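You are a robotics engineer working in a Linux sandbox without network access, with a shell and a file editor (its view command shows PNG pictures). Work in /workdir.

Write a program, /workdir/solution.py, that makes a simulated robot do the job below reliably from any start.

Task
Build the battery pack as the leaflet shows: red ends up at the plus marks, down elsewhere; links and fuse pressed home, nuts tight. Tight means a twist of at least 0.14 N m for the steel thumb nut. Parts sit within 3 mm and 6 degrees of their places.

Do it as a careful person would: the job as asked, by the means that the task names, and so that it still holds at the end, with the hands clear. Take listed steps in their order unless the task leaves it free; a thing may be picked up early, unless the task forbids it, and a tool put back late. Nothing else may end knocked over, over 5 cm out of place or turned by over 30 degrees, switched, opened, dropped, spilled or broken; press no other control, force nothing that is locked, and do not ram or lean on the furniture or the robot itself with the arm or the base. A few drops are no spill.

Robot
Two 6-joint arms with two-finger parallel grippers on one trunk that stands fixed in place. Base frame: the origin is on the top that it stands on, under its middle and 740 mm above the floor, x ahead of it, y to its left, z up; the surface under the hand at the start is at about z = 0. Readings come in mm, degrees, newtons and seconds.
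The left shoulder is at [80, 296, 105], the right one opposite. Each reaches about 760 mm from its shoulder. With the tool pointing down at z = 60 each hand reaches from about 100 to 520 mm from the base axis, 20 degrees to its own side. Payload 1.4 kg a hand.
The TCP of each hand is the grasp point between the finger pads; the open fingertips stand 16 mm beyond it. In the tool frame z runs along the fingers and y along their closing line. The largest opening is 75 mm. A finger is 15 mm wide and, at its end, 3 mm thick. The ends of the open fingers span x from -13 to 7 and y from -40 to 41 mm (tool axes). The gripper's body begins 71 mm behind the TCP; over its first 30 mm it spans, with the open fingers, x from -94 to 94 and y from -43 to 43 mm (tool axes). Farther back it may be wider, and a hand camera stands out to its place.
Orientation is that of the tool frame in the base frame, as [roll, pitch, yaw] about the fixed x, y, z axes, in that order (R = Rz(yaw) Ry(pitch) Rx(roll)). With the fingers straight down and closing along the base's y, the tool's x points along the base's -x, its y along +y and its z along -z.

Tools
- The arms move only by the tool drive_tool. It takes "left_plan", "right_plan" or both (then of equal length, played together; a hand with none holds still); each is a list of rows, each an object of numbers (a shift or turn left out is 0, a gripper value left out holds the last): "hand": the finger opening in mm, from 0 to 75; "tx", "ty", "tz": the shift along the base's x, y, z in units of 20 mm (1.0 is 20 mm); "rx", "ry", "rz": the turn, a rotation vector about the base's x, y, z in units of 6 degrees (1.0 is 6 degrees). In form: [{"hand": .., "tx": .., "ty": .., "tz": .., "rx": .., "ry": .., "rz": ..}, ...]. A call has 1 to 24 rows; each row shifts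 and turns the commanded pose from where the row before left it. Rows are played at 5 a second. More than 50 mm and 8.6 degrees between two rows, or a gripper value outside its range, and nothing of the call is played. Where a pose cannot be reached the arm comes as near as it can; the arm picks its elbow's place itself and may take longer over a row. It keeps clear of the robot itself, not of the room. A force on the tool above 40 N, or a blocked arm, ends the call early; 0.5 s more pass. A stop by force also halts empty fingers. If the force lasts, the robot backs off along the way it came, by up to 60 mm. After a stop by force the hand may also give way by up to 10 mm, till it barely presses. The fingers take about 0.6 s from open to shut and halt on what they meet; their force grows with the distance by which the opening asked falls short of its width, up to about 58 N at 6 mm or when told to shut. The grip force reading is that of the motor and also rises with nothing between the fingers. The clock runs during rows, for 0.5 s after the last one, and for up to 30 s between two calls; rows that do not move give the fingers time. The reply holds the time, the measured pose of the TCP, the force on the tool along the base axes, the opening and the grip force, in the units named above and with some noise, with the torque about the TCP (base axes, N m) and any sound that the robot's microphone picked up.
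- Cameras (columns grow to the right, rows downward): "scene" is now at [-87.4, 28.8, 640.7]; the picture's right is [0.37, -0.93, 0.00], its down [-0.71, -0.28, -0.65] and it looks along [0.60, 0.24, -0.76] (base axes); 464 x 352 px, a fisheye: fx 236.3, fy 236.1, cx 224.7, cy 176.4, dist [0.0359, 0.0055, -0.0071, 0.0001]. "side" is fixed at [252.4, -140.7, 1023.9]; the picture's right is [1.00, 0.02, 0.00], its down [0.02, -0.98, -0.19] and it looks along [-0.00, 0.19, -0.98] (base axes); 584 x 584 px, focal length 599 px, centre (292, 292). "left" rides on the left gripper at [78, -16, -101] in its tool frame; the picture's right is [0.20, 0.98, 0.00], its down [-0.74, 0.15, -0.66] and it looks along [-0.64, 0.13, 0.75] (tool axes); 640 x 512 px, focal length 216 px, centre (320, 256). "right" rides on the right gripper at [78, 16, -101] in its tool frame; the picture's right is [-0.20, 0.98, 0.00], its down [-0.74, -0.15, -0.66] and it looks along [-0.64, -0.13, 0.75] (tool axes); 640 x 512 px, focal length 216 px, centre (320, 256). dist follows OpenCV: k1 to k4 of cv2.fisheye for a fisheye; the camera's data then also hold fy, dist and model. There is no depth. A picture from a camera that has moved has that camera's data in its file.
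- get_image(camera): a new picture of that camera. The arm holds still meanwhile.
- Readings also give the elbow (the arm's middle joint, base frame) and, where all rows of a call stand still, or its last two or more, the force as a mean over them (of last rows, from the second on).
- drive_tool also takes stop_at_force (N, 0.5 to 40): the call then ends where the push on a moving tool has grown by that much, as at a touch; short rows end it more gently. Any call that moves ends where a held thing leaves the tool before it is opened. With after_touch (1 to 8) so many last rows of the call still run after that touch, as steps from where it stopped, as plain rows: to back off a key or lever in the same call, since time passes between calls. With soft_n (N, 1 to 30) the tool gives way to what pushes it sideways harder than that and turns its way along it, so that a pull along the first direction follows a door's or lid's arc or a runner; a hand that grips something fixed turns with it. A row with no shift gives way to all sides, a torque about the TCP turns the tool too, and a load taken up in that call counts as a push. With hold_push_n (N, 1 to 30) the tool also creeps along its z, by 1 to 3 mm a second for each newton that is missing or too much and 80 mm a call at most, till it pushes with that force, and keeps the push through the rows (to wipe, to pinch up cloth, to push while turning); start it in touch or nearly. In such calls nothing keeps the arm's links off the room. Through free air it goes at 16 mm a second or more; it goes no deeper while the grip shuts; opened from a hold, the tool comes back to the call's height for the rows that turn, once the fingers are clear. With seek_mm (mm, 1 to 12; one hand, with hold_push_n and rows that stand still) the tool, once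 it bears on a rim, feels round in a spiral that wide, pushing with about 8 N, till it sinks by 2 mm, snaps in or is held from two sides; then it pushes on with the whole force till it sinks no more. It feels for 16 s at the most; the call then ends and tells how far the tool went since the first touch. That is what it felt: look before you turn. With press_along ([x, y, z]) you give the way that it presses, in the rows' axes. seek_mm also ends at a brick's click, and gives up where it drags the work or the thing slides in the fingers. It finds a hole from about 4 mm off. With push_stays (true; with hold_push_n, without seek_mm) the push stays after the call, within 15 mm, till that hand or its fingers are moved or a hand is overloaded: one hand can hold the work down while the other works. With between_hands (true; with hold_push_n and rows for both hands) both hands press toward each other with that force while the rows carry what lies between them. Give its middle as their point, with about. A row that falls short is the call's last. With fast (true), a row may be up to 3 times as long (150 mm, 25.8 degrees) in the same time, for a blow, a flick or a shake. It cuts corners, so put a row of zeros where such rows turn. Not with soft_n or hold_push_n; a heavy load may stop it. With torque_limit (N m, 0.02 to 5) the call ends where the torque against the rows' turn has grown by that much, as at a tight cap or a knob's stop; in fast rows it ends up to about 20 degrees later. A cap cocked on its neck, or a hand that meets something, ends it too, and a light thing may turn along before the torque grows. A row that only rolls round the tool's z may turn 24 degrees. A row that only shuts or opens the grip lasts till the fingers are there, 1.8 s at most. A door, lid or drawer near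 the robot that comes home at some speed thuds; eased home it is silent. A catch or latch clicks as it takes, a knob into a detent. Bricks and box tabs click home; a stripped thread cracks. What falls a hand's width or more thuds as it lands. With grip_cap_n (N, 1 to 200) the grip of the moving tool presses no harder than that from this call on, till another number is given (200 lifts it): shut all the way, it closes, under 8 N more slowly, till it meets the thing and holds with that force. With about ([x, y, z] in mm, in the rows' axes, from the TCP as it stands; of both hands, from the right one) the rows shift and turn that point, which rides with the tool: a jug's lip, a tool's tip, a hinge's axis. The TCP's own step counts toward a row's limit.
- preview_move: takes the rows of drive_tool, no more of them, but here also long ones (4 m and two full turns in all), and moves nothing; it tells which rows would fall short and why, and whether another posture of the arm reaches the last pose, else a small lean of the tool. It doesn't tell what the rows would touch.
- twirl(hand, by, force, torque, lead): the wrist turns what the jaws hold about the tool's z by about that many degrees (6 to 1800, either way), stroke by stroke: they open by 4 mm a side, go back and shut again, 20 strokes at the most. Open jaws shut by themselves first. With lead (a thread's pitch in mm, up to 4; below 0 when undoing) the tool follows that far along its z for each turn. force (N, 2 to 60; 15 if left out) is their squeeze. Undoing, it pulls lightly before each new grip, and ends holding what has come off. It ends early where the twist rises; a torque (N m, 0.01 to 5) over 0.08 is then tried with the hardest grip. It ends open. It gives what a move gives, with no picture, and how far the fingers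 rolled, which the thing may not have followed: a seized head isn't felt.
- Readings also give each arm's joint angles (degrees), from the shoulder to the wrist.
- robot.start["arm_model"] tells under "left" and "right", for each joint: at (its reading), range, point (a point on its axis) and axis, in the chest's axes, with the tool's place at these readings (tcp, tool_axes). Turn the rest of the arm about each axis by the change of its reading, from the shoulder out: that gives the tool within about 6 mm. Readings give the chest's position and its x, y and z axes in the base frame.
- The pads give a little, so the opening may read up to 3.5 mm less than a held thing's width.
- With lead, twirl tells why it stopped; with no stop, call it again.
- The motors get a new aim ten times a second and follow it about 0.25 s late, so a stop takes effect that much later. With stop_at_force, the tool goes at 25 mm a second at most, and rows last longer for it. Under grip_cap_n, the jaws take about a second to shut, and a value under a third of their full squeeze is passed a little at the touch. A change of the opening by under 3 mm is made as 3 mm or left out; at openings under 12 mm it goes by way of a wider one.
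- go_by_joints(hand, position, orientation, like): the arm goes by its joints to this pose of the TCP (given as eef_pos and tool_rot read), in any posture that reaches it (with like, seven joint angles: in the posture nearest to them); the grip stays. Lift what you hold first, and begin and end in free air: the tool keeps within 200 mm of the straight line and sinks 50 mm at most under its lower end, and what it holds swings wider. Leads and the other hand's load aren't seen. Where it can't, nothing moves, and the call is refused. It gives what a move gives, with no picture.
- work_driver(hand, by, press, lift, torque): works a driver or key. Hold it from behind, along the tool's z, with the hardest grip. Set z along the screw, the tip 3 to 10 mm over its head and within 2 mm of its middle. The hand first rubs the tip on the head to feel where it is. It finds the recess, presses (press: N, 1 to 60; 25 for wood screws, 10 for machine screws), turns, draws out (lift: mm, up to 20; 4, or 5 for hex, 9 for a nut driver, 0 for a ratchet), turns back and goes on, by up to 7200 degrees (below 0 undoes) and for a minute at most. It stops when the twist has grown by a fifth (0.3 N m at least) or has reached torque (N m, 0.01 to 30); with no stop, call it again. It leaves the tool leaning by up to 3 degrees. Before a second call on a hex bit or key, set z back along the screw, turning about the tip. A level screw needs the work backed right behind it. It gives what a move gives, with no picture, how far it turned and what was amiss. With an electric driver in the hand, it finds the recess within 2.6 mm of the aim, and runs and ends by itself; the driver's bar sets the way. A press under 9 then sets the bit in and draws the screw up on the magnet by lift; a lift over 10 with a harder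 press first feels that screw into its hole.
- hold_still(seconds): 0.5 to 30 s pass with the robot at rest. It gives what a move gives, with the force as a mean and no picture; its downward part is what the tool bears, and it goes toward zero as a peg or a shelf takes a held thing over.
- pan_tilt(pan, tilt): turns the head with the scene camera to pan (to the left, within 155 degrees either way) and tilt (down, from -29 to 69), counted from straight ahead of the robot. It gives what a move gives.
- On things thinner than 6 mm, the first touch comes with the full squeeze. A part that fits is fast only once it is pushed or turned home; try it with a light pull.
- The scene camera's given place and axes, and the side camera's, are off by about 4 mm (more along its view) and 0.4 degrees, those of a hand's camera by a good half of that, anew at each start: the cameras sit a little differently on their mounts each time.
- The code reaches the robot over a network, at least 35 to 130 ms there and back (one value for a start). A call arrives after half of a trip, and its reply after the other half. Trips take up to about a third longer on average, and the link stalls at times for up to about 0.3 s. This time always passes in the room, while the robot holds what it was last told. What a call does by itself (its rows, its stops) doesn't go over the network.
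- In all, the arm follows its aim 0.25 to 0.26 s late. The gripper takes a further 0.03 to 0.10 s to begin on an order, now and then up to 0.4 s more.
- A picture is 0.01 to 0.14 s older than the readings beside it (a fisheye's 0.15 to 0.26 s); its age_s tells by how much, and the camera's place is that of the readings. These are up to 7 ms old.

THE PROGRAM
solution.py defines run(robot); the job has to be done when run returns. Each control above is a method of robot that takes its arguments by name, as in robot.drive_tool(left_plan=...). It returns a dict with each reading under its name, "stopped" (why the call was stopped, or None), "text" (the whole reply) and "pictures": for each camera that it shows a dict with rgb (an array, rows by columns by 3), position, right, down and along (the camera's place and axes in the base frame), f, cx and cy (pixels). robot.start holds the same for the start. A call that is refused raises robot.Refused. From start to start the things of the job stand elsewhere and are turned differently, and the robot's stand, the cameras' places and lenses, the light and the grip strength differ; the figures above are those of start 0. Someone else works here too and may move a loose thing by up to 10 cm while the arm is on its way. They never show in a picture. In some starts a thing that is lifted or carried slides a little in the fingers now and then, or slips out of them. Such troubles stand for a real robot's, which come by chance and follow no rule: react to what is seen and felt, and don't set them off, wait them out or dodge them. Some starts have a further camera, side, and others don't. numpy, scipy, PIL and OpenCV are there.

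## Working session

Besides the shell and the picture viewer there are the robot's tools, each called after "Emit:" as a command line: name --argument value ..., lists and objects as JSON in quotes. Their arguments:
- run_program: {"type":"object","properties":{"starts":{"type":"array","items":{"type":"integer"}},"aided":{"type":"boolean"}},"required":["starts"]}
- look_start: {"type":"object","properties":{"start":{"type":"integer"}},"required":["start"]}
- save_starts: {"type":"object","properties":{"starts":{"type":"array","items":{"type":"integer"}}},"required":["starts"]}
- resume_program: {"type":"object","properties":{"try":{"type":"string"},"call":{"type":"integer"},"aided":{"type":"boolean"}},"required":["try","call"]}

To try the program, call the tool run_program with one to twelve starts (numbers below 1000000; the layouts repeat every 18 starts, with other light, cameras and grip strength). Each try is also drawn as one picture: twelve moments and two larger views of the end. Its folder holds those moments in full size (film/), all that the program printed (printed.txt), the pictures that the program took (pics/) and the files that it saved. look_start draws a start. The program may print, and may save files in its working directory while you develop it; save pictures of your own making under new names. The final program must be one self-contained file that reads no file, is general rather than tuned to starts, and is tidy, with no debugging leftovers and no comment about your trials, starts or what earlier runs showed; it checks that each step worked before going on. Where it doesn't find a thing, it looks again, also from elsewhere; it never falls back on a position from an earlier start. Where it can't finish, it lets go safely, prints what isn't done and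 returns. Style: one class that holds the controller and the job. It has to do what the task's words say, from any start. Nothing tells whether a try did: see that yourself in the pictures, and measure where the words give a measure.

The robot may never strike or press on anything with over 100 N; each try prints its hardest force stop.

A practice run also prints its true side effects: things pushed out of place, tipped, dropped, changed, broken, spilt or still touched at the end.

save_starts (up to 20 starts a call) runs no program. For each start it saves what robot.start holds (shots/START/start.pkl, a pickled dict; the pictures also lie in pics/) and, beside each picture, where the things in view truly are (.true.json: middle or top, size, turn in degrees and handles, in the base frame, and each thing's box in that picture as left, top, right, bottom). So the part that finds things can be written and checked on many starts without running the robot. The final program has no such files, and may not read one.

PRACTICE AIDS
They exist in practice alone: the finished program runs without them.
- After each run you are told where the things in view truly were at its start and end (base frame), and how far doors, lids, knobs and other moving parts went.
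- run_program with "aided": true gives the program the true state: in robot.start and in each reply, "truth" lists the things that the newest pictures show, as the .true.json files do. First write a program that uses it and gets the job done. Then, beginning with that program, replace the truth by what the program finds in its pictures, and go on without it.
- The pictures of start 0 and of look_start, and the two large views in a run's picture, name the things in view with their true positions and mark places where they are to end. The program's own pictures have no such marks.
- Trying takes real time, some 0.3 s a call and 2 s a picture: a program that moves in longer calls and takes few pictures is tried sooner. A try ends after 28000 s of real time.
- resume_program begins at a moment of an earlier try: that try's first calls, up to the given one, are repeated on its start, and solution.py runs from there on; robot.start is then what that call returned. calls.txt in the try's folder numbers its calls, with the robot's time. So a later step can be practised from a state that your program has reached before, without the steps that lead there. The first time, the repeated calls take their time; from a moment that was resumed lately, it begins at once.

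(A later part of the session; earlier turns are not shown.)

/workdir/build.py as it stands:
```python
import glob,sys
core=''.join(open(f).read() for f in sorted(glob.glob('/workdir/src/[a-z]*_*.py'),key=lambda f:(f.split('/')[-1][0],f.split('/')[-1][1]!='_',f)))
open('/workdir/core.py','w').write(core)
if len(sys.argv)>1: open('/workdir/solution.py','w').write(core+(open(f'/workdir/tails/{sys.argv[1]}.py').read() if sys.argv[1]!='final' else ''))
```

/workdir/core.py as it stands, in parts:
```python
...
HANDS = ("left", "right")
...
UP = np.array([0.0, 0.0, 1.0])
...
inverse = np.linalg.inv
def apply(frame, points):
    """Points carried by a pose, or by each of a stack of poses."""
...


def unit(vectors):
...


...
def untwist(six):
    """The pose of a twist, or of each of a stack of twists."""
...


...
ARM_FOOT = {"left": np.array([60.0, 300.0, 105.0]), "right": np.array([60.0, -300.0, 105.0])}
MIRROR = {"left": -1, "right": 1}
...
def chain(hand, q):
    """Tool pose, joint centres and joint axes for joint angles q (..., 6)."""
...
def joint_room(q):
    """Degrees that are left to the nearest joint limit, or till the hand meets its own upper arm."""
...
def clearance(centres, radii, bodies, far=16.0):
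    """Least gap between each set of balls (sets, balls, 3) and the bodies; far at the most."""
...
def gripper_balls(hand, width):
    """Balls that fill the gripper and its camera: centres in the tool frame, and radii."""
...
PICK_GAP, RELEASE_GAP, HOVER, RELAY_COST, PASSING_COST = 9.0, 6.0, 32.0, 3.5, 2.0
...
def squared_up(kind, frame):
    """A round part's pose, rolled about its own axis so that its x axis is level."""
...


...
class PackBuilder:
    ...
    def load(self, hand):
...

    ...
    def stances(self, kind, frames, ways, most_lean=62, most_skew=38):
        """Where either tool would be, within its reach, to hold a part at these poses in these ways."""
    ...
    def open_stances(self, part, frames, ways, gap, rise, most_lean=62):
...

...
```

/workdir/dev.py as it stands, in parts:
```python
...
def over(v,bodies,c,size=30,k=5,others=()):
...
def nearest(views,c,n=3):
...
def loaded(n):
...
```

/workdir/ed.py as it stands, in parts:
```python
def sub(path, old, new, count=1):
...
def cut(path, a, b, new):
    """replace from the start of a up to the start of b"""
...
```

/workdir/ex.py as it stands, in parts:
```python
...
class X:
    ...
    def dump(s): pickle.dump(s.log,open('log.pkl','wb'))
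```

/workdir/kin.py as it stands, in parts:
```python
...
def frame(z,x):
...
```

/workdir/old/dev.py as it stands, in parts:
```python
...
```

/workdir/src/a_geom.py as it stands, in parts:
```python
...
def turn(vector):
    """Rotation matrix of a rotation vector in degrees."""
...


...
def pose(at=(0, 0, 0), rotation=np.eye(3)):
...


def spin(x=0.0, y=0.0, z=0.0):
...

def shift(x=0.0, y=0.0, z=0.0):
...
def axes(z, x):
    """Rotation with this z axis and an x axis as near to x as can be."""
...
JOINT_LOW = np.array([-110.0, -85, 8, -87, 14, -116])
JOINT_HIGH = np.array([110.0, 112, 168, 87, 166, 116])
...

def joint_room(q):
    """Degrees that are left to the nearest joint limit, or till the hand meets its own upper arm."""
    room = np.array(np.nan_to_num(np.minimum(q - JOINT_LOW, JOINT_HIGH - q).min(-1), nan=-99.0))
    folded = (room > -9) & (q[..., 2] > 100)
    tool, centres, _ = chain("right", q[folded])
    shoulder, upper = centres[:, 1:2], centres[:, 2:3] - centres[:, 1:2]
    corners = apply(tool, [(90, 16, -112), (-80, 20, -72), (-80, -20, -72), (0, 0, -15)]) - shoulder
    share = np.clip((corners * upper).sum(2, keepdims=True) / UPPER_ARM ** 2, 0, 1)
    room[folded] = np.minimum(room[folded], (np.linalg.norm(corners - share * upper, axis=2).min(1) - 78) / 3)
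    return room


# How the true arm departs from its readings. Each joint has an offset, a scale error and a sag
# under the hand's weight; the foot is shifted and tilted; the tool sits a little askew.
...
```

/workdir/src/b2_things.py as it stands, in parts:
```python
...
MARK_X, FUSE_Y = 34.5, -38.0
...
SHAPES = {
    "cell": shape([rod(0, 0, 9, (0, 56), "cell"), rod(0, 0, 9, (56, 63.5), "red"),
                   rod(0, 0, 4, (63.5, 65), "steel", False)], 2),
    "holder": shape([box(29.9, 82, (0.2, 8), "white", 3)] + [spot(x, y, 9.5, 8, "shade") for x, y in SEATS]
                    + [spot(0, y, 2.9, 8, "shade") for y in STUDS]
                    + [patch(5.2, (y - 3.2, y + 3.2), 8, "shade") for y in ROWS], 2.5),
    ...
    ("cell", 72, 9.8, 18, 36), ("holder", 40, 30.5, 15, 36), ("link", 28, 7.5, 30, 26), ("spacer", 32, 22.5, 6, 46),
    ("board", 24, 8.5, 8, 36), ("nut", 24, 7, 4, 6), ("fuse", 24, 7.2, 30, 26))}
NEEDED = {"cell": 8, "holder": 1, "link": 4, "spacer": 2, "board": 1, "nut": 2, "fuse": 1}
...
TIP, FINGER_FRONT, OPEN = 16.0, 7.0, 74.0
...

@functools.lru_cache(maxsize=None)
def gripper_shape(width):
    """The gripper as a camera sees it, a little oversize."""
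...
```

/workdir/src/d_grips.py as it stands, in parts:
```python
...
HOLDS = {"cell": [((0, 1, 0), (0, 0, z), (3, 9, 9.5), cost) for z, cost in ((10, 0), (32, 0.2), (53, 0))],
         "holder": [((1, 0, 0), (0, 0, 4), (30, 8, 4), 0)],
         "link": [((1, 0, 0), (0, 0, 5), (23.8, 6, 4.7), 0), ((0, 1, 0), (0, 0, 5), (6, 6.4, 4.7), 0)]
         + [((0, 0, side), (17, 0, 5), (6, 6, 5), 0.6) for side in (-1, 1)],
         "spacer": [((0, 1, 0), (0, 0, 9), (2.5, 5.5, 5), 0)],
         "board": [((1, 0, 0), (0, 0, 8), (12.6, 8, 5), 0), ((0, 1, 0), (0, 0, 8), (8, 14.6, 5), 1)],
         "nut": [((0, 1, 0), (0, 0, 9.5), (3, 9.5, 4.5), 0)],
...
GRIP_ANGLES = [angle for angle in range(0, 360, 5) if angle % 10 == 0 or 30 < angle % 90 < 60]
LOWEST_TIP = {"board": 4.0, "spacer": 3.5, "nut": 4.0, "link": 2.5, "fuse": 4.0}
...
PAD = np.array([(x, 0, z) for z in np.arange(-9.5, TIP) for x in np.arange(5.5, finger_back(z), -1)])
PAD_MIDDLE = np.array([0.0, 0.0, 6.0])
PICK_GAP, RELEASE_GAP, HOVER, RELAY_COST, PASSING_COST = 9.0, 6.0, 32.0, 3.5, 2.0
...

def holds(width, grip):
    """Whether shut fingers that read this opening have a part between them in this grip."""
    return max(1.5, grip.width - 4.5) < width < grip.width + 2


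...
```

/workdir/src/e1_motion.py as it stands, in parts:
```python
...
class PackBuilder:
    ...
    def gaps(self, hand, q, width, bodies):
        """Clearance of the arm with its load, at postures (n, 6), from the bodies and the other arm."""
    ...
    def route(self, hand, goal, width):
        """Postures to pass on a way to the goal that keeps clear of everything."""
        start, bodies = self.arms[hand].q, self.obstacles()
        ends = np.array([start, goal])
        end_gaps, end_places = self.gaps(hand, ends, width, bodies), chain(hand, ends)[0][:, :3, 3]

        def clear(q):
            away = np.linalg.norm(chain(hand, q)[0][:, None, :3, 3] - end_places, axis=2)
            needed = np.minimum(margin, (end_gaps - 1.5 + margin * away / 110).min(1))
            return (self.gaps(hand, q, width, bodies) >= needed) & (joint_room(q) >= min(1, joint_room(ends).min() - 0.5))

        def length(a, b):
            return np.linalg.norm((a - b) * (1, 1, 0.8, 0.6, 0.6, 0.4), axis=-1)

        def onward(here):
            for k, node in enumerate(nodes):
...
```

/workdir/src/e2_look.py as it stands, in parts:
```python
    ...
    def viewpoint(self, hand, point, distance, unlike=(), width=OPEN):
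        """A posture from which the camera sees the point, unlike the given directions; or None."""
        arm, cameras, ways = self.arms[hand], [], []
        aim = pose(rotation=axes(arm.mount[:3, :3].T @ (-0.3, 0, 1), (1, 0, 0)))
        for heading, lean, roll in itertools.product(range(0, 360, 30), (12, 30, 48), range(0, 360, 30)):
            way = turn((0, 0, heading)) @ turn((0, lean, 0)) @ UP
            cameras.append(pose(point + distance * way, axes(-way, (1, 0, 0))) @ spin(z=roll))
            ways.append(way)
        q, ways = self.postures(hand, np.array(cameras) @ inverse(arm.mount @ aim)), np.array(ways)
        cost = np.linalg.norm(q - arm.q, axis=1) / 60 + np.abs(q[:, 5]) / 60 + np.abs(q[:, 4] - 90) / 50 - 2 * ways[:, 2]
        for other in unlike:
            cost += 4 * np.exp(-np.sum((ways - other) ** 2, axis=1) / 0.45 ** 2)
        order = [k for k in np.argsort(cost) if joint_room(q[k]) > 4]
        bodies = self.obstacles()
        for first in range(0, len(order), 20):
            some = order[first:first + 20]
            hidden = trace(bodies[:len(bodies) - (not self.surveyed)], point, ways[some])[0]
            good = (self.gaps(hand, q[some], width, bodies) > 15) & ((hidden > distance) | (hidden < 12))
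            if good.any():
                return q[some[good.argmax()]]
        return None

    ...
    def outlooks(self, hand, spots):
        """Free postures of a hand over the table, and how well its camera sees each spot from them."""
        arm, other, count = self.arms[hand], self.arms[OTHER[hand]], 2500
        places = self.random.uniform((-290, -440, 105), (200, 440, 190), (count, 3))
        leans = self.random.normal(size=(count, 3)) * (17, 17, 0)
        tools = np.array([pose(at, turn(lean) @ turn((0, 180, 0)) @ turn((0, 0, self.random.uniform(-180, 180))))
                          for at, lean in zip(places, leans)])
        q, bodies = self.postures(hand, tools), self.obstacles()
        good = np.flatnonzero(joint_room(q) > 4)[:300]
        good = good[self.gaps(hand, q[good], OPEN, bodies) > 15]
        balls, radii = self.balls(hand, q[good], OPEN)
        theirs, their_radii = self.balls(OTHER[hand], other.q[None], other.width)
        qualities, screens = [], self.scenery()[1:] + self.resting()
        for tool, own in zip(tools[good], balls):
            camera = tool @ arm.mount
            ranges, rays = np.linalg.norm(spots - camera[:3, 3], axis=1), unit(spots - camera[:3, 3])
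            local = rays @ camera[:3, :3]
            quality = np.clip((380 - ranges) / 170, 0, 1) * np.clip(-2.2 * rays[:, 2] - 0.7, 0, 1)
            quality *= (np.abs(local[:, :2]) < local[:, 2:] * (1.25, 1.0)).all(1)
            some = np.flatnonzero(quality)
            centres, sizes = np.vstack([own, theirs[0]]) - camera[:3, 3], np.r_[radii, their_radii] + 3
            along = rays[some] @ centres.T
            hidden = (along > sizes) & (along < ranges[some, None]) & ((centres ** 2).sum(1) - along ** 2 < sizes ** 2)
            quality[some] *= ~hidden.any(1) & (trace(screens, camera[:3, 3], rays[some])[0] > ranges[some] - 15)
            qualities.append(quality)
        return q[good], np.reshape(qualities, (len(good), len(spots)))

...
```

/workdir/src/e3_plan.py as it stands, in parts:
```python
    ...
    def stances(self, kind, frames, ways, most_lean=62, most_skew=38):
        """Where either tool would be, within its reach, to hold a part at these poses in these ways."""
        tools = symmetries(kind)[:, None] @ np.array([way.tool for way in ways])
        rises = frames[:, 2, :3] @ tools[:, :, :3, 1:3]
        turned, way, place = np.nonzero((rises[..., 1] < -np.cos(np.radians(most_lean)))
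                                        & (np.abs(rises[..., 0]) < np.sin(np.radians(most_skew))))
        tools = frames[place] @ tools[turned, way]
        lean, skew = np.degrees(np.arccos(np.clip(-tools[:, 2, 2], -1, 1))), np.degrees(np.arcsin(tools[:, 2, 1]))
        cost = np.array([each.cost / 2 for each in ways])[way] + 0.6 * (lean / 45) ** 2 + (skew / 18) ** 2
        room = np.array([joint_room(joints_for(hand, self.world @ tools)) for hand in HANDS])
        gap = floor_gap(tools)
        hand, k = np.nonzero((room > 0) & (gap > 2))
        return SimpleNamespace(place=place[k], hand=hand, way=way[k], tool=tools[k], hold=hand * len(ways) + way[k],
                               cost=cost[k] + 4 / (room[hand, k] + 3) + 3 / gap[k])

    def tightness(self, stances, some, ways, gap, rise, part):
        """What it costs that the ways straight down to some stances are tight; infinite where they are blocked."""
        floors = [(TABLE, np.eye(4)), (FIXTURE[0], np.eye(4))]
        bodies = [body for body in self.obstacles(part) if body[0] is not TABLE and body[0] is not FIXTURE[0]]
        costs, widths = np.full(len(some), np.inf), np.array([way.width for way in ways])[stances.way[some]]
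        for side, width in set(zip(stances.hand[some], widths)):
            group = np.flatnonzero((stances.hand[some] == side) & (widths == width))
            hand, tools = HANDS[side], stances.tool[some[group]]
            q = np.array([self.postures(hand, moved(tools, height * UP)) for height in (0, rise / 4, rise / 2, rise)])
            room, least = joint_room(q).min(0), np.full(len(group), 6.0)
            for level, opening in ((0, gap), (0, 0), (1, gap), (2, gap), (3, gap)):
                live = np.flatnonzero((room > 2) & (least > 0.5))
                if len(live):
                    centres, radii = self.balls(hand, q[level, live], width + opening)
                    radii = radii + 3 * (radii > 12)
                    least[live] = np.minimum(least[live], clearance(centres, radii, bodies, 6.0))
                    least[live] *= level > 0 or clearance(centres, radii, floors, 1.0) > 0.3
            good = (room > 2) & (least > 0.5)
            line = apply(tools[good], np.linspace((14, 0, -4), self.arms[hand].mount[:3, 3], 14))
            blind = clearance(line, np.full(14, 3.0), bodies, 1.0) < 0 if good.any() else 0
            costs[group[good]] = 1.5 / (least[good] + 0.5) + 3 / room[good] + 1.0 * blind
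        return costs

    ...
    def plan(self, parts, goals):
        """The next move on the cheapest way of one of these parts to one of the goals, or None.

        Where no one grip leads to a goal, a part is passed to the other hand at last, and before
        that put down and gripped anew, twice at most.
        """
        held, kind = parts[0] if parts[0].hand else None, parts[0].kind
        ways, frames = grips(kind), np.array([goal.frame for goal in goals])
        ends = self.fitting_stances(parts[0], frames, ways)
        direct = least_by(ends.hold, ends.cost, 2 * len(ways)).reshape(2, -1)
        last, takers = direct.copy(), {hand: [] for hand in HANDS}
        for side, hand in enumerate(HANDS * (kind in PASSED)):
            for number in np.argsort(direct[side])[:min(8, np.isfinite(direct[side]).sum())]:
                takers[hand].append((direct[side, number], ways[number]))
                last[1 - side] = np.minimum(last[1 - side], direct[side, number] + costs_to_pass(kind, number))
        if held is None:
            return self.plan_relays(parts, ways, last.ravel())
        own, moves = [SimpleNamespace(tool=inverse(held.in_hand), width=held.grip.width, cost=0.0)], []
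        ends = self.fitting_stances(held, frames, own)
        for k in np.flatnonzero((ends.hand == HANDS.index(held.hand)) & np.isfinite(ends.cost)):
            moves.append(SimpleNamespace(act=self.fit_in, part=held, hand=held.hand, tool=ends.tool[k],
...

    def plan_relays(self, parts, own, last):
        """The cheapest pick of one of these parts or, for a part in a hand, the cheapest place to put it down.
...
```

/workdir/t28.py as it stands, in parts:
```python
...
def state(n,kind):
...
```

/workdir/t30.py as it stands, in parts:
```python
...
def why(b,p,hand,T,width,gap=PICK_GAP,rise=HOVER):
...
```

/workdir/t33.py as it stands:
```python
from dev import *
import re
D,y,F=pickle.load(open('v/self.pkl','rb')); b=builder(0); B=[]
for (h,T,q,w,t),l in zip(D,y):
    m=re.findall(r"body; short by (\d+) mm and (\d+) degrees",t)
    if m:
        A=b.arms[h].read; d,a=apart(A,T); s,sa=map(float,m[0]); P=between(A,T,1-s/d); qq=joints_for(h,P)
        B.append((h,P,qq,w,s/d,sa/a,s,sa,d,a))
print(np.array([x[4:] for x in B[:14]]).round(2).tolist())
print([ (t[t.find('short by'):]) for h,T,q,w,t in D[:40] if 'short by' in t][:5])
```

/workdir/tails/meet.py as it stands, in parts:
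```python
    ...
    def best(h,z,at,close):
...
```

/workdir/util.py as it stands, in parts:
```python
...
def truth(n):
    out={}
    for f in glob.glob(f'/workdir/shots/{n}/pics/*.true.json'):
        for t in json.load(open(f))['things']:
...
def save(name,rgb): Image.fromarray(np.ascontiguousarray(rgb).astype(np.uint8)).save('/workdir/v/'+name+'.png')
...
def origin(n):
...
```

```bash
cd /workdir && sed -i 's/short by (\\d+) mm and (\\d+) degrees/short by ([\\d.]+) mm and ([\\d.]+) degrees/' t33.py && sed -i '$d' t33.py && cat >> t33.py <<'EOF'
e=np.array([x[4:] for x in B]); ok=np.abs(e[:,0]*e[:,5]-e[:,3])<1.5; print(len(B),ok.sum())
B=[x for x,o in zip(B,ok) if o and np.isfinite(x[2]).all()]; pickle.dump(B,open('v/bound.pkl','wb'))
EOF
python t33.py
```

```text
[[0.13, 0.13, 42.0, 11.0, 312.51, 81.57], [0.02, 0.02, 7.0, 2.0, 306.07, 99.51], [0.4, 0.39, 141.0, 21.0, 351.48, 53.87], [0.18, 0.18, 59.0, 23.0, 334.62, 128.27], [0.11, 0.11, 22.0, 5.0, 199.09, 46.14], [0.21, 0.19, 73.0, 10.0, 347.31, 51.36], [0.16, 0.16, 51.0, 12.0, 316.36, 76.33], [0.32, 0.32, 131.0, 19.0, 403.32, 59.29], [0.23, 0.23, 78.0, 22.0, 338.55, 93.9], [0.18, 0.18, 53.0, 5.0, 290.5, 28.47], [0.28, 0.28, 127.0, 34.0, 447.63, 121.06], [0.05, 0.05, 13.0, 3.0, 274.97, 64.47], [0.07, 0.07, 19.0, 8.0, 259.73, 115.63], [0.15, 0.14, 52.0, 12.0, 346.45, 84.1]]
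345 345
```

```bash
cd /workdir && cat > t34.py <<'EOF'
from dev import *
from PIL import Image
B=pickle.load(open('v/bound.pkl','rb')); D,y,F=pickle.load(open('v/self.pkl','rb'))
G=[d[:4] for d in D if 'every row' in d[4]]
# nearest point of robot axes in tool frame
def segs(h,q):
    _,C,L=chain(h,q); return {'upper':np.linspace(C[1],C[2],40),'foot':np.linspace(ARM_FOOT[h]*(1,1,0),ARM_FOOT[h],12)}
im=np.full((600,1200,3),255,np.uint8)
for S,col in ((G,(0,170,0)),):
  for h,T,q,w,*_ in S:
    for k,(n,P) in enumerate(segs(h,q).items()):
        L=apply(inverse(T),P); L[:,1]*=MIRROR[h]
        for p in L[np.abs(L[:,1]-8)<25]: cv2.circle(im,(int(k*600+300+1.4*p[0]),int(350+1.4*p[2])),1,col,-1)
c,r=gripper_balls('right',40)
for k in (0,1):
    for p,s in zip(c,r): cv2.circle(im,(int(k*600+300+1.4*p[0]),int(350+1.4*p[2])),int(1.4*s),(0,0,0),1)
for h,T,q,w,*_ in B:
    c,r=gripper_balls('right',round(w)); best=None
    for k,(n,P) in enumerate(segs(h,q).items()):
        L=apply(inverse(T),P); L[:,1]*=MIRROR[h]; d=(np.linalg.norm(L[:,None]-c,axis=2)-r).min(1); j=d.argmin()
        if best is None or d[j]<best[0]: best=(d[j],k,L[j])
    d,k,p=best; cv2.circle(im,(int(k*600+300+1.4*p[0]),int(350+1.4*p[2])),2,(255,0,0) if abs(p[1]-8)<25 else (0,0,255),-1)
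Image.fromarray(im).save('v/tmp.png')
EOF
python t34.py
```

```text
(no output)
```

View /workdir/v/tmp.png

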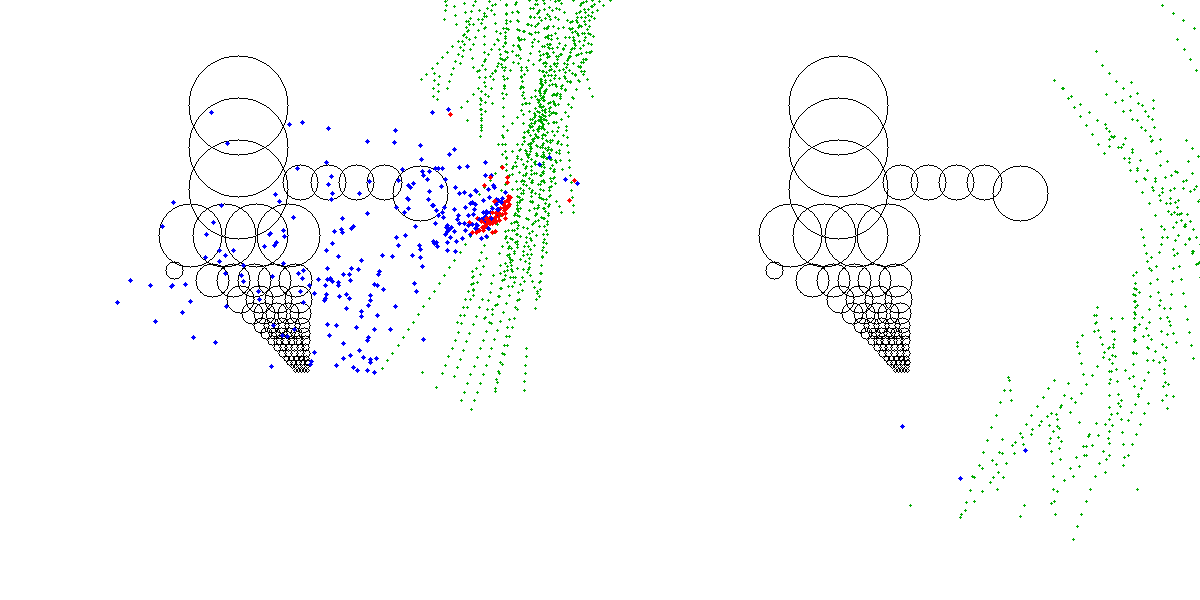

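```bash
cd /workdir && cat > t35.py <<'EOF'
from dev import *
from scipy.optimize import least_squares
B=pickle.load(open('v/bound.pkl','rb')); D,y,F=pickle.load(open('v/self.pkl','rb'))
G=[d[:4] for d in D if 'every row' in d[4]]
def prep(S): 
    q=np.array([s[2] for s in S]); return q,np.array([s[3] for s in S])
def dist(p,q,w):
    T,C,L=chain('right',q); n=len(q)
    balls=p[:20].reshape(5,4); c=np.tile(balls[:,:3],(n,1,1)); r=balls[:,3]
    c[:,4,1]+=p[20]*w/2
    c=np.concatenate([c,c[:,2:]*(1,-1,1)],1); r=np.r_[r,r[2:]]
    P=np.einsum('nij,nkj->nki',T[:,:3,:3],c)+T[:,None,:3,3]
    def cap(a,b):
        u=(b-a)[:,None]; s=np.clip(((P-a[:,None])*u).sum(2)/(u*u).sum(2),0,1); return np.linalg.norm(P-a[:,None]-s[...,None]*u,axis=2)-r
    up=cap(C[:,1],C[:,2])-36; sh=cap(C[:,1]+p[21]*L[:,1],C[:,1]+p[22]*L[:,1])-p[23]
    g=np.abs(P-(p[24],-300,0))-p[25:28]; pl=np.linalg.norm(np.maximum(g,0),axis=2)-r
    ft=cap(C[:,0]*(1,1,0),C[:,0]*(1,1,0)+(0,0,p[28]))-p[29]
    return np.stack([up,sh,pl,ft],1)
qb,wb=prep(B); qg,wg=prep(G)
p0=np.array([86,0,-112,22, 86,32,-112,22, -8,29,-82,23, -80,29,-75,23, 0,3,5,10, 1, -20,20,45, 59,33,104,20, 60,45.])
def res(p): return np.r_[dist(p,qb,wb).min((1,2)),np.minimum(dist(p,qg,wg).min((1,2)),0),(p-p0)*.05]
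f=least_squares(res,p0,loss='soft_l1',f_scale=1.5); p=f.x; print(p[:20].reshape(5,4),p[20:])
d=dist(p,qb,wb); m=d.min((1,2)); print('bound',np.percentile(m,[0,2,10,50,90,98,100]),'free',np.sort(dist(p,qg,wg).min((1,2)))[:6])
print(np.bincount(d.reshape(len(d),-1).argmin(1),minlength=32).reshape(4,8))
print('old room at bound',np.percentile(joint_room(qb),[0,2,10,50,90,98,100]))
EOF
python t35.py
```

```text
[[  95.4   18.3 -116.7   15.6]
 [  77.7   17.1 -107.2   22.8]
 [  -8.1   45.7  -60.4   29.1]
 [ -76.2   40.9  -62.8   32.8]
 [   2.5   40.1    2.5   14.4]] [-0.   1.3  1.3 40.8 59.7 34.7 94.6 58.7 59.9 40.9]
bound [-9.5 -7.7 -4.5  0.2  4.4 48.4 89.7] free [-7.4 -5.6 -4.9 -4.7 -4.  -3.5]
[[94 19  0  0  0  1  0  0]
 [23 16 26  9  9 39  9 12]
 [ 4  3  4  4 25 13  3 31]
 [ 0  0  0  0  0  0  0  1]]
old room at bound [-11.1 -10.1  -8.6  -0.9  11.3  17.3  31.6]
```

```bash
cd /workdir && cat > t35.py <<'EOF'
from dev import *
from scipy.optimize import least_squares
B=pickle.load(open('v/bound.pkl','rb')); D,y,F=pickle.load(open('v/self.pkl','rb'))
G=[d[:4] for d in D if 'every row' in d[4]]
def prep(S): 
    q=np.array([s[2] for s in S]); T,C,L=chain('right',q); return q,T,C,L
c0,r0=gripper_balls('right',75); c0,r0=c0[:-2],r0[:-2]
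def dist(p,S):
    q,T,C,L=S; c=np.vstack([c0,p[:3],p[4:7]]); r=np.r_[r0,p[3],p[7]]; P=apply(T,c)
    def cap(a,b):
        u=(b-a)[:,None]; s=np.clip(((P-a[:,None])*u).sum(2)/(u*u).sum(2),0,1); return np.linalg.norm(P-a[:,None]-s[...,None]*u,axis=2)-r
    up=cap(C[:,1],C[:,2])-p[8]
    d=P-C[:,None,1]; a=(d*L[:,None,1]).sum(2); g=np.stack([np.abs(a-p[9])-p[10],np.sqrt((d*d).sum(2)-a*a)-p[11]],-1); sh=np.linalg.norm(np.maximum(g,0),axis=2)+np.minimum(g.max(2),0)-r-p[12]
    yy=np.abs(P[...,1]+300); g=np.stack([np.abs(P[...,0]-p[13])-p[14],yy-p[15],(P[...,2]-p[16]+p[17]/100*yy)/np.hypot(1,p[17]/100)],-1); pl=np.linalg.norm(np.maximum(g,0),axis=2)+np.minimum(g.max(2),0)-r-p[12]
    return np.stack([up,sh,pl],1)
b,g=prep(B),prep(G)
p0=np.array([95,18,-117,16, 78,17,-107,22, 36, 0,30,30, 10, 60,30,100,70,50.])
def res(p): return np.r_[dist(p,b).min((1,2)),np.minimum(dist(p,g).min((1,2)),0),(p-p0)*.03]
f=least_squares(res,p0,loss='cauchy',f_scale=3,max_nfev=60); p=f.x; print(p)
d=dist(p,b); m=d.min((1,2)); print('bound',np.percentile(m,[0,2,10,50,90,95,98,100]),'free',np.sort(dist(p,g).min((1,2)))[:6])
w=d.min(2).argmin(1)
for k in range(3): print(k,(w==k).sum(),np.percentile(m[w==k],[0,10,50,90,100]))
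for k in np.flatnonzero(m>12): print(b[0][k].round(),b[1][k,:3,3].round(),m[k].round())
EOF
python t35.py
```

```text
[  94.8   19.  -119.7    6.9   75.8   18.3 -108.1   14.5   46.6    5.9   65.5   97.2  -49.    84.9   62.4  147.9    3.5 -135.9]
bound [-16.3  -8.1  -4.8   0.5   6.    9.3  38.9  88.2] free [-10.8  -8.7  -7.9  -5.8  -5.2  -4.9]
0 139 [-11.   -6.9   0.4   3.9  88.2]
1 121 [-6.1 -2.9  0.4  5.   9.4]
2 85 [-16.3  -4.1   1.   14.8  52.2]
[ 65.  27. 116.  69.  49. -12.] [ 48. -84.  27.] 45.0
[ 74.  22. 106.  76.  74.  18.] [ 65. -73.  54.] 88.0
[ 65. -11. 139.  44.  64.  64.] [ 50. -65.  52.] 52.0
[102. -21. 144.  46. 113.  89.] [ 44. -89.  30.] 38.0
[ 76.  22. 108.  74.  78.  12.] [ 72. -82.  41.] 76.0
[ 76.  16. 116.  69.  72.  -7.] [  61. -103.   37.] 36.0
[ 71.  14. 122.  71.  48.   6.] [  8. -99.  72.] 45.0
[ 56.  -6. 147.  60. 123. -76.] [ 229. -275.   40.] 13.0
[ 95.   5. 130.  62. 142.  80.] [ 149. -106.   36.] 48.0
[ 74. -14. 136.  52.  72.  60.] [ 30. -91.  57.] 45.0
[ 77. -12. 129.  47.  72.  18.] [ 51. -57.  74.] 37.0
[-40.   3. 129.  76.  94. -54.] [ 123. -413.   49.] 16.0
```

```bash
cd /workdir && cat > t35.py <<'EOF'
from dev import *
from scipy.optimize import least_squares
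B=pickle.load(open('v/bound.pkl','rb')); D,y,F=pickle.load(open('v/self.pkl','rb'))
G=[d[:4] for d in D if 'every row' in d[4]]
def prep(S): 
    q=np.array([s[2] for s in S]); q=q[chain('right',q)[0][:,1,3]<-125]; T,C,L=chain('right',q); return q,T,C,L
def dist(p,S):
    q,T,C,L=S; f=np.linspace(p[4:8],p[8:12],7); bd=np.linspace(p[12:16],p[16:20],4); c=np.vstack([p[:4],f,f*(1,-1,1,1),bd,bd*(1,-1,1,1)]); r=c[:,3]; P=apply(T,c[:,:3])
    def cap(a,b):
        a,b=a+0*C[:,0],b+0*C[:,0]; u=(b-a)[:,None]; s=np.clip(((P-a[:,None])*u).sum(2)/(u*u).sum(2),0,1); return np.linalg.norm(P-a[:,None]-s[...,None]*u,axis=2)-r
    u=unit(C[:,2]-C[:,1]); up=cap(C[:,1]+p[20]*u,C[:,2])-40
    sh=cap(C[:,1]+p[21]*L[:,1]+p[29]*UP,C[:,1]+p[22]*L[:,1]+p[29]*UP)-p[23]
    pl=cap(np.array([p[24],-300-p[25],p[26]]),np.array([p[24],-300+p[25],p[26]]))-p[27]
    return np.stack([up,sh,pl],1)
b,g=prep(B),prep(G); best=None; rng=np.random.default_rng(0)
p0=np.array([82,18,-110,25, 0,42,0,12,-35,50,-50,30, -20,20,-80,30,-70,20,-80,30, 0, -10,10,35, 60,70,25,45,0,-10.])
def res(p): return np.r_[dist(p,b).min((1,2)),np.minimum(dist(p,g).min((1,2)),0),(p-p0)*.03]
for k in range(5):
    f=least_squares(res,p0+rng.normal(size=30)*6*(k>0),loss='soft_l1',f_scale=1,max_nfev=50); print(round(f.cost),end=' ')
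    if best is None or f.cost<best.cost: best=f
p=best.x; print(p[:20].reshape(5,4).round().tolist(),p[20:])
d=dist(p,b); m=d.min((1,2)); print('bound',np.percentile(m,[0,2,10,50,90,95,98,100]),'free',np.sort(dist(p,g).min((1,2)))[:6])
print(np.bincount(d.reshape(len(d),-1).argmin(1),minlength=69).reshape(3,23))
EOF
python t35.py
```

```text
658 658 699 624 724 [[84.0, 18.0, -108.0, 16.0], [6.0, 39.0, 17.0, -0.0], [-8.0, 46.0, -65.0, 20.0], [-20.0, 17.0, -78.0, 26.0], [-77.0, 45.0, -62.0, 21.0]] [-2.6  1.4  1.4 49.  71.3 76.4 40.8 34.5  2.4  2.2]
bound [-9.2 -6.5 -3.5  0.1  4.5  6.   7.3 10.3] free [-4.4 -4.  -3.9 -3.5 -3.4 -3.1]
[[78  0  0  0  0  0  0  0  0  0  0  0  0  0  0  0  0  0  0  0  0  0  0]
 [65  0  3  5  1  3  5 18  0  2  4  6  7 12 23  0  0  0  9  0  0  0  9]
 [ 6 19  3  2  1  0  3  1 23  2  5  2  1  1  3  0  0  0  4  0  0  1  1]]
```

```bash
cd /workdir && grep -h "out of reach" runs/020_start*/out.txt | sed 's/[0-9.]\+/#/g' | sort | uniq -c | sort -rn | head -4 | cut -c1-400; cat > /tmp/e1.py <<'EOF'
from ed import *
cut('a_geom.py','def joint_room(q):','# How the true arm departs','''def own_gap(q, width):
    """Clearance of a hand, at postures (n, 6), from its own upper arm, shoulder and foot."""
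    tool, centres, _ = chain("right", q)
    side = np.vstack([np.linspace((6, width / 2 + 1.5, 17, 0), (-8, width / 2 + 8.5, -65, 20), 4), (-77, 45, -62, 21)])
    balls = np.vstack([(84, 18, -108, 16), side, side * (1, -1, 1, 1)])
    points, (foot, shoulder, elbow), gaps = apply(tool, balls[:, :3]), (centres[:, k, None] for k in range(3)), []
    for start, end, radius in ((shoulder, elbow, 40), (shoulder, shoulder + 3 * UP, 49),
                               (foot + (11, -76, -64), foot + (11, 76, -64), 34.5)):
        line = end - start
        share = np.clip(((points - start) * line).sum(2) / (line ** 2).sum(2), 0, 1)
        gaps.append(np.linalg.norm(points - start - share[..., None] * line, axis=2) - balls[:, 3] - radius)
    return np.min(gaps, axis=(0, 2))


def joint_room(q, width=15.0):
    """Degrees that are left to the nearest joint limit, or about as many till the hand meets its own arm."""
    room = np.array(np.nan_to_num(np.minimum(q - JOINT_LOW, JOINT_HIGH - q).min(-1), nan=-99.0))
    folded = (room > -9) & (q[..., 2] > 100)
    room[folded] = np.minimum(room[folded], own_gap(q[folded], width) / 1.5)
    return room


''')
sub('e1_motion.py','(joint_room(q) >= min(1, joint_room(ends).min() - 0.5))','(joint_room(q, width) >= least_room)')
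sub('e1_motion.py','''[0][:, :3, 3]

        def clear(q):''','''[0][:, :3, 3]
        least_room = min(1.5, joint_room(ends, width).min() - 0.5)

        def clear(q):''')
sub('e2_look.py','if joint_room(q[k]) > 4]','if joint_room(q[k], width) > 4]')
sub('e2_look.py','np.flatnonzero(joint_room(q) > 4)[:300]','np.flatnonzero(joint_room(q, OPEN) > 4)[:300]')
sub('e3_plan.py','room, least = joint_room(q).min(0), np.full','room, least = joint_room(q, width + gap).min(0), np.full')
cut('d_grips.py','@functools.lru_cache(maxsize=None)\ndef grips(kind):','def holds(','''def make_grip(kind, hold, tool, least_share, number):
    """The grip of a tool at this pose in the part's frame; None if the pads take too little or the hand meets the part."""
    closing, middle, half, cost = hold
    width, area = 2 * abs(np.dot(closing, half)), np.prod(2 * np.array(half)[np.abs(closing) < 1])
    share = (np.abs(apply(tool, PAD) - middle) <= half).all(1).sum() / area
    jaws, sizes = gripper_balls("left", round(width + RELEASE_GAP))
    if share < least_share or clearance(apply(tool, jaws)[None], sizes, [(SHAPES[kind], np.eye(4))])[0] < 0:
        return None
    return SimpleNamespace(tool=tool, width=width, cost=cost + 0.5 / share, hold=hold, number=number)


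@functools.lru_cache(maxsize=None)
def grips(kind):
    """The usual ways to grip a kind, numbered."""
    form, found = SHAPES[kind], []
    balls, radii = gripper_balls("left", 0)
    tips = balls[:, 2] > -25
    for hold, angle in itertools.product(HOLDS[kind], GRIP_ANGLES):
        closing, middle = hold[:2]
        across = np.abs(closing) < 1
        for side in (1, -1) if kind == "board" else (1,):
            way = turn(np.multiply(closing, angle)) @ (-UP if across[2] else np.eye(3)[1])
            rotation = axes(way, np.cross(np.multiply(closing, side), way))
            at = middle - rotation @ PAD_MIDDLE
            for down in np.vstack([np.eye(3)[across], -np.eye(3)[across]]):
                floor = -LOWEST_TIP.get(kind, 1.3) if down[2] < 0 else (form.points @ down).max() - 1.3
                if down @ way > 0.45:
                    at = at - down * max(0, ((at + balls[tips] @ rotation.T) @ down + radii[tips]).max() - floor)
            found += filter(None, [make_grip(kind, hold, pose(at, rotation), 0.3, len(found))])
    return found


def awkward_grips(kind, random):
    """Grips that sit off the middle or less deep than the usual ones, whose numbers they keep."""
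    count, found = 10 if SHAPES[kind].round.all() else 24, []
    for grip in grips(kind):
        for x, z, lean in random.uniform((-7, -6, -5), (9, 1, 5), (count, 3)):
            tool = grip.tool @ shift(x, 0, z + TIP) @ spin(y=lean) @ shift(z=-TIP)
            found += filter(None, [make_grip(kind, grip.hold, tool, 0.16, grip.number)])
    return found


''')
sub('d_grips.py','((0, 1, 0), (0, 0, 8), (8, 14.6, 5), 1)],','''((0, 1, 0), (0, 0, 8), (8, 14.6, 5), 1),
                   ((1, 0, 0), (0, FUSE_Y, 6), (4, 8, 3.6), 4), ((1, 0, 0), (6.1, 46.1, 6.3), (7.6, 4.5, 4), 5)],''')
sub('e3_plan.py','''        return SimpleNamespace(place=place[k], hand=hand, way=way[k], tool=tools[k], hold=hand * len(ways) + way[k],
''','''        hold = hand * len(grips(kind)) + np.array([each.number for each in ways])[way[k]]
        return SimpleNamespace(place=place[k], hand=hand, way=way[k], tool=tools[k], hold=hold,
''')
sub('e3_plan.py','''            return self.plan_relays(parts, ways, last.ravel())
''','''            return (self.plan_relays(parts, ways, last.ravel())
                    or self.plan_relays(parts, awkward_grips(kind, self.random), last.ravel()))
''')
sub('e3_plan.py','width=held.grip.width, cost=0.0)], []','width=held.grip.width, cost=0.0, number=0)], []')
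sub('b2_things.py','("nut", 24, 7, 4, 6)','("nut", 16, 7, 4, 16)')
EOF
PYTHONPATH=. python /tmp/e1.py && python build.py && (OMP_NUM_THREADS=1 K="link nut board spacer fuse" python t17.py 1 2 3 4 > v/a.txt 2>&1 & OMP_NUM_THREADS=1 K="link nut board spacer fuse" python t17.py 6 7 8 17 > v/b.txt 2>&1; wait; cat v/a.txt v/b.txt | sed 's/|ce *//g')
```

```text
    454    [# drive_tool] left hand out of reach, approached as far as the arm can: row # (row #: the arm would meet the robot's body; short by # mm and # degrees)
     84    [# drive_tool] right hand out of reach, approached as far as the arm can: row # (row #: the arm would meet the robot's body; short by # mm and # degrees)
1 |ho  |li R0x>10 R24x>10 R-19x>10 R-7x>10 |sp R10>10 R20>20 |bo L20>20 |nu R10>10 R10>10 |fu R0v0R10x>20 15s max 3.5
2 |ho  |li R10x>20 R-20x>20 L40x>10 R10x>20 |sp L20>20 L40>40 |bo R10>10 |nu R10>10 R22v22L50v-40L10>10 |fu R22v-10L10x>20 16s max 3.7
3 |ho  |li R-10v-10L0x>10 L45v45L20x>10 R1v1L0x>20 R-1v1L0x>10 |sp R16>20 R20>20 |bo NONE |nu R10>10 R20v20R10>10 |fu R0v0L10x>20 16s max 3.6
4 |ho  |li R0x>20 R10x>20 L16x>10 R-9x>10 |sp R-10>-10 R40>40 |bo R20>20 |nu R10>10 R24v24L50v-40L10>10 |fu R10x>20 12s max 3.4
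6 |ho  |li R0x>10 L-20x>10 R-20v-20L0x>10 R20v20L20x>20 |sp R10>10 R20>20 |bo NONE |nu R10>10 L20v20L10>10 |fu L12x>20 15s max 3.7
7 |ho  |li R10x>20 R0v0L0x>20 R2v0L0x>10 R10v10L0x>10 |sp R20>20 R20>20 |bo R10>10 |nu R10>10 R-20v-20R10>10 |fu NONE 15s max 3.6
8 |ho  |li R0x>10 R0x>10 R0v0R0x>10 R16x>10 |sp L20>20 L43v-27L20>20 |bo L20>20 |nu L10>10 R40v40L10>10 |fu R10x>20 13s max 3.4
17 |ho  |li R0x>10 R0x>20 R10x>20 L45x>20 |sp L10>10 L20>20 |bo R-13v-10L20>20 |nu R10>10 R10v10L10>10 |fu R10x>20 11s max 3.2
```

```bash
cd /workdir && cat > t36.py <<'EOF'
from t30 import *
def wild(kind,rng,count):
    found=[]
    for grip in grips(kind):
        for six in rng.uniform((-7,-2,-6,-12,-5,-18),(9,2,1,12,5,18),(count,6)):
            tool=grip.tool@shift(z=TIP)@untwist(six*(1,0,1,0,1,0))@shift(z=-TIP); g=make_grip(kind,grip.hold,tool,.16,grip.number)
            if g is None: continue
            m=pose(apply(inverse(tool),grip.hold[1])); t2=tool@m@untwist(six*(0,1,0,1,0,1))@inverse(m)
            jaws,sizes=gripper_balls('left',round(g.width+PICK_GAP))
            if clearance(apply(t2,jaws)[None],sizes,[(SHAPES[kind],np.eye(4))])[0]>1: g.tool=t2; g.six=six; found.append(g)
    return found
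for a in sys.argv[1:]:
    n,kind,i=a.split(':'); b,goals=state(int(n),kind); ways=wild(kind,b.random,60); p=[p for p in b.parts if p.kind==kind][int(i)]
    st=b.open_stances(p,squared_up(kind,p.frame)[None],ways,PICK_GAP,int(os.environ.get('R',HOVER))); print('==',a,len(ways),len(st.cost),np.isfinite(st.cost).sum())
    s0=b.stances(kind,squared_up(kind,p.frame)[None],ways)
    for k in np.argsort(np.minimum(st.cost,100+s0.cost))[:6]:
        w=ways[st.way[k]]; print('  ',HANDS[st.hand[k]][0],'%.1f'%st.cost[k],'tilt',tilt(st.tool[k]),'w%.0f'%w.width,w.six.round(),why(b,p,HANDS[st.hand[k]],st.tool[k],w.width))
EOF
python t36.py 3:board:0 6:board:0 7:fuse:0 | cut -c1-200
```

```text
== 3:board:0 2236 132 1
   r 2.1 tilt 16 w29 [ 3. -0. -3. -8.  4. -2.] room [31. 24.] q[20 38 75 56 85 14] 
   r inf tilt 6 w29 [ 2. -0. -0.  3.  4.  4.] room [ 7. -1.] q[22 53 48 80 92 23] leaflet -34 arm16
   r inf tilt 24 w29 [ 3. -1. -2.  4.  0.  3.] room [38. 32.] q[ 25  34  83  49 102  24] fit0 -15 [  86   27 -112]; holder -9 [  86   27 -112]; cell -4 [  86    5 -112]; link -12 [  86    5 -112]; spa
   r inf tilt 14 w29 [ 5.  1. -4. -3.  0. -1.] room [28. 21.] q[22 40 72 59 90 17] fit0 -3 [  86   27 -112]
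   r inf tilt 11 w29 [ 4.  0. -3. -5. -1. -3.] room [22. 15.] q[21 43 66 65 87 14] leaflet -11 arm16
   r inf tilt 11 w29 [ 4.  1. -3. -5. -1. -6.] room [22. 15.] q[21 43 65 65 87 12] leaflet -11 arm16
== 6:board:0 2236 423 0
   r inf tilt 6 w29 [ 6.  2. -2.  0.  5.  1.] room [18. 11.] q[20 45 63 69 91 25] leaflet -29 arm16
   r inf tilt 17 w29 [ 2. -0. -0.  3.  4.  4.] room [34. 27.] q[22 35 79 53 98 29] fit0 -4 [  86    5 -112]; link -3 [  86   27 -112]; link -6 [  86   27 -112]; spacer -3 [  86    5 -112]
   r inf tilt 14 w29 [  1.   1.  -1.  -4.   2. -11.] room [33. 26.] q[20 37 77 54 90 12] fit0 -9 [  86   27 -112]; leaflet -8 [-90 -42 -57]; spacer -1 [  86   27 -112]
   r inf tilt 6 w29 [ 0. -1. -1.  1. -5. 14.] room [17. 10.] q[19 46 62 70 92 36] leaflet -35 arm16
   r inf tilt 3 w29 [ 0.  0.  1. -4.  0. -6.] room [10.  2.] q[18 52 52 77 85 16] leaflet -41 arm15
   r inf tilt 8 w25 [  4.  -1.  -3. -12.  -2.  -3.] room [ 5. -3.] q[ 16  47  61  82  88 106] leaflet -38 arm16
== 7:fuse:0 4816 156 14
   r 2.6 tilt -11 w18 [-6.  1. -2. -5. -4. 16.] room [8. 9.] q[ -8 -24 148  59  78  18] 
   r 2.6 tilt -11 w18 [ 2. -1. -1.  1.  2. 13.] room [12. 12.] q[  0 -17 145  62  83  22] 
   r 2.6 tilt -4 w18 [-6.  1. -3.  4. -4.  6.] room [ 9. 15.] q[  5 -21 145  60  87  21] 
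   r 2.8 tilt -10 w18 [-2. -0. -2. -3. -3. 10.] room [ 6. 10.] q[ -3 -22 147  60  80  16] 
   r 2.8 tilt -7 w18 [ 1. -0. -2.  4. -0.  6.] room [10. 13.] q[  5 -18 145  62  86  21] 
   r 2.8 tilt -8 w18 [-2.  2. -3. -2.  1.  9.] room [ 7. 10.] q[ -1 -24 147  60  82  19] 
```

```bash
cd /workdir && cat > t37.py <<'EOF'
from dev import *
from PIL import Image
rows=[]
for n,kind,sz in ((3,'board',110),(6,'board',110),(7,'fuse',30)):
    b=loaded(n); parts,_=pickle.load(open(f'v/parts{n}.pkl','rb')); p=[p for p in parts if p.kind==kind][0]; c=p.frame[:3,3]
    vs=nearest(b.views,c,3); r=[cv2.resize(over(v,[(SHAPES[kind],p.frame)],c,sz,150/sz),(300,300)) for v in vs]
    rows.append(np.hstack(r+[np.zeros((300,300,3),np.uint8)]*(3-len(r))))
Image.fromarray(np.vstack(rows)).save('v/tmp.png')
EOF
python t37.py
```

```text
(no output)
```

View /workdir/v/tmp.png

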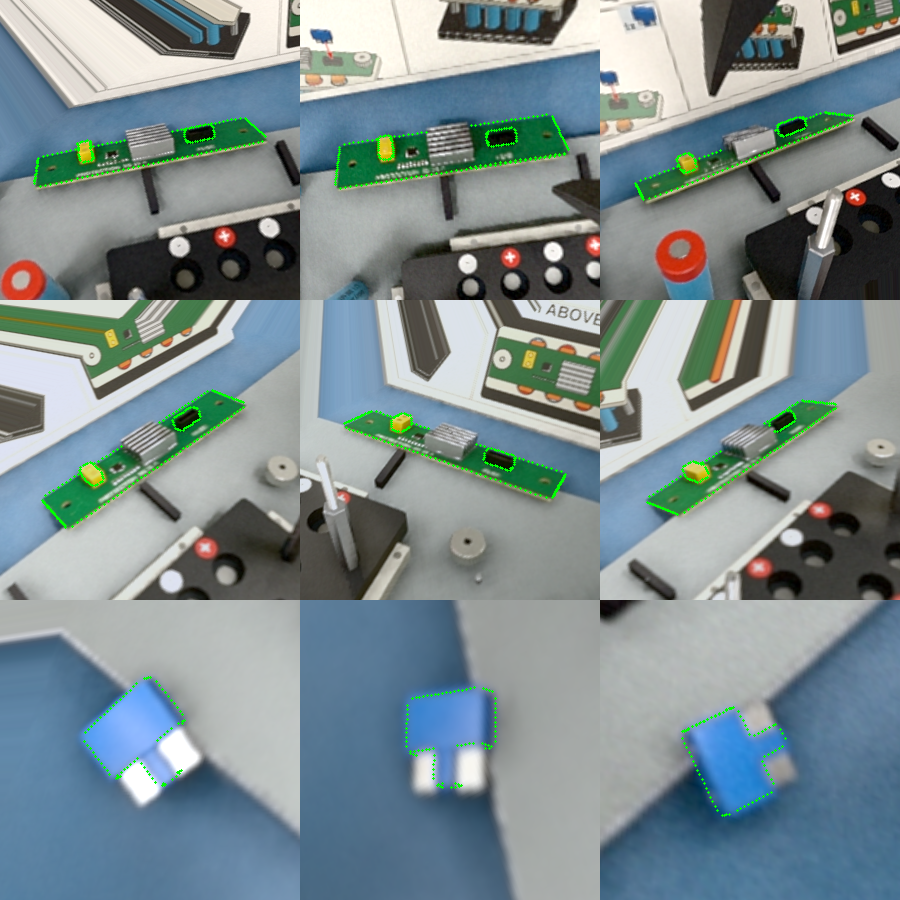

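```bash
cd /workdir && sed -i "s/b,goals=state(int(n),kind); ways=wild/b,goals=state(int(n),os.environ.get('S',kind)); ways=wild/" t36.py && S=cell python t36.py 3:board:0 6:board:0 | cut -c1-130; python - <<'EOF'
import sys; sys.path.insert(0,'/workdir')
from dev import *
import json
for n in range(18):
    T={}
    for f in glob.glob(f'shots/{n}/pics/*.true.json'):
        d=json.load(open(f)); d=d if isinstance(d,list) else d.get('things',d)
        for t in d: T[t['name']]=t
    o=np.array(origin(n)); s=''
    for k,t in T.items():
        c=np.array(t.get('centre',t.get('middle',t.get('top'))))-o
        if any(w in k for w in('cell','link','board','nut','fuse','spacer','holder')) and (c[0]>88 or c[0]+o[0]<170 or abs(c[1])>330): s+=' %s%s'%(k.replace(' ','')[-8:],c.round().astype(int).tolist())
    print(n,o[:2],s.replace(', ',','))
EOF
```

```text
== 3:board:0 2236 132 7
   r 1.9 tilt 29 w29 [ 4.  1. -6. -8. -4. -2.] room [54. 47.] q[22 26 97 33 90 14] 
   r 1.9 tilt 24 w29 [  2.  -0.  -6.  -6.  -0. -12.] room [44. 38.] q[23 30 88 43 91  6] 
   r 1.9 tilt 29 w29 [ 2. -0. -2. -8. -4. -2.] room [53. 46.] q[22 27 95 34 91 15] 
   r 2.1 tilt 16 w29 [ 3. -0. -3. -8.  4. -2.] room [31. 24.] q[20 38 75 56 85 14] 
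   r 2.3 tilt 21 w29 [ -2.  -1.  -2.  -4.  -2. -18.] room [38. 31.] q[24 35 80 49 92  2] 
   r 2.7 tilt 28 w29 [ -2.   0.  -3. -11.  -1.   1.] room [50. 44.] q[20 29 92 37 85 16] 
== 6:board:0 2236 423 8
   r 1.9 tilt 24 w29 [ 2.  1. -5.  7. -3. 12.] room [39. 33.] q[ 24  31  86  48 105  39] 
   r 2.0 tilt 29 w29 [-0.  2. -3.  3. -4. 13.] room [53. 46.] q[ 24  25  98  34 104  37] 
   r 2.0 tilt 19 w29 [ 4. -2. -6.  3. -3. 12.] room [36. 29.] q[22 32 83 51 99 37] 
   r 2.1 tilt 23 w29 [-1. -0. -2.  3. -3. 10.] room [43. 37.] q[ 22  29  89  44 101  35] 
   r 2.7 tilt 34 w29 [-2.  2. -3.  5.  1. 11.] room [57. 50.] q[ 26  23 101  30 109  37] 
   r 2.7 tilt 27 w29 [-1. -1. -4.  2.  3. 17.] room [51. 44.] q[ 22  25  96  36 101  41] 
0 [345.  40.]  ckspacer[109,-206,17] angelink[-219,-253,7]
1 [295. -10.]  angelink[-150,-248,12]
2 [295. -60.]  hiumcell[133,162,33]
3 [ 345. -160.]  hiumcell[98,162,43] ionboard[115,43,16] angelink[-128,-372,7]
4 [345. -10.]  hiumcell[133,134,33] ckspacer[108,-218,17]
5 [295.  90.]  hiumcell[121,121,33]
6 [345. -60.]  hiumcell[149,113,9] ionboard[120,-78,14] angelink[-176,-271,7]
7 [ 295. -110.]  ckspacer[131,-15,7]
8 [345. 140.]  hiumcell[131,91,33] ckspacer[119,-225,6]
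9 [345.  40.]  hiumcell[127,-54,33] ckspacer[90,-175,17]
10 [345. -60.]  hiumcell[129,230,33] angelink[-182,-243,7]
11 [345. 140.]  angelink[-252,-270,7]
12 [345. -60.]  ckspacer[102,-127,17] ionboard[94,70,24] angelink[-42,-333,7]
13 [345.  40.] 
14 [345. 140.]  hiumcell[142,138,15] angelink[-253,-235,7]
15 [345.  40.]  hiumcell[96,153,43]
16 [345. -60.]  hiumcell[97,185,43] ckspacer[91,-230,17] angelink[-196,-211,7]
17 [345.  40.]  hiumcell[132,27,33] ionboard[92,-113,22] angelink[-208,-245,7]
```

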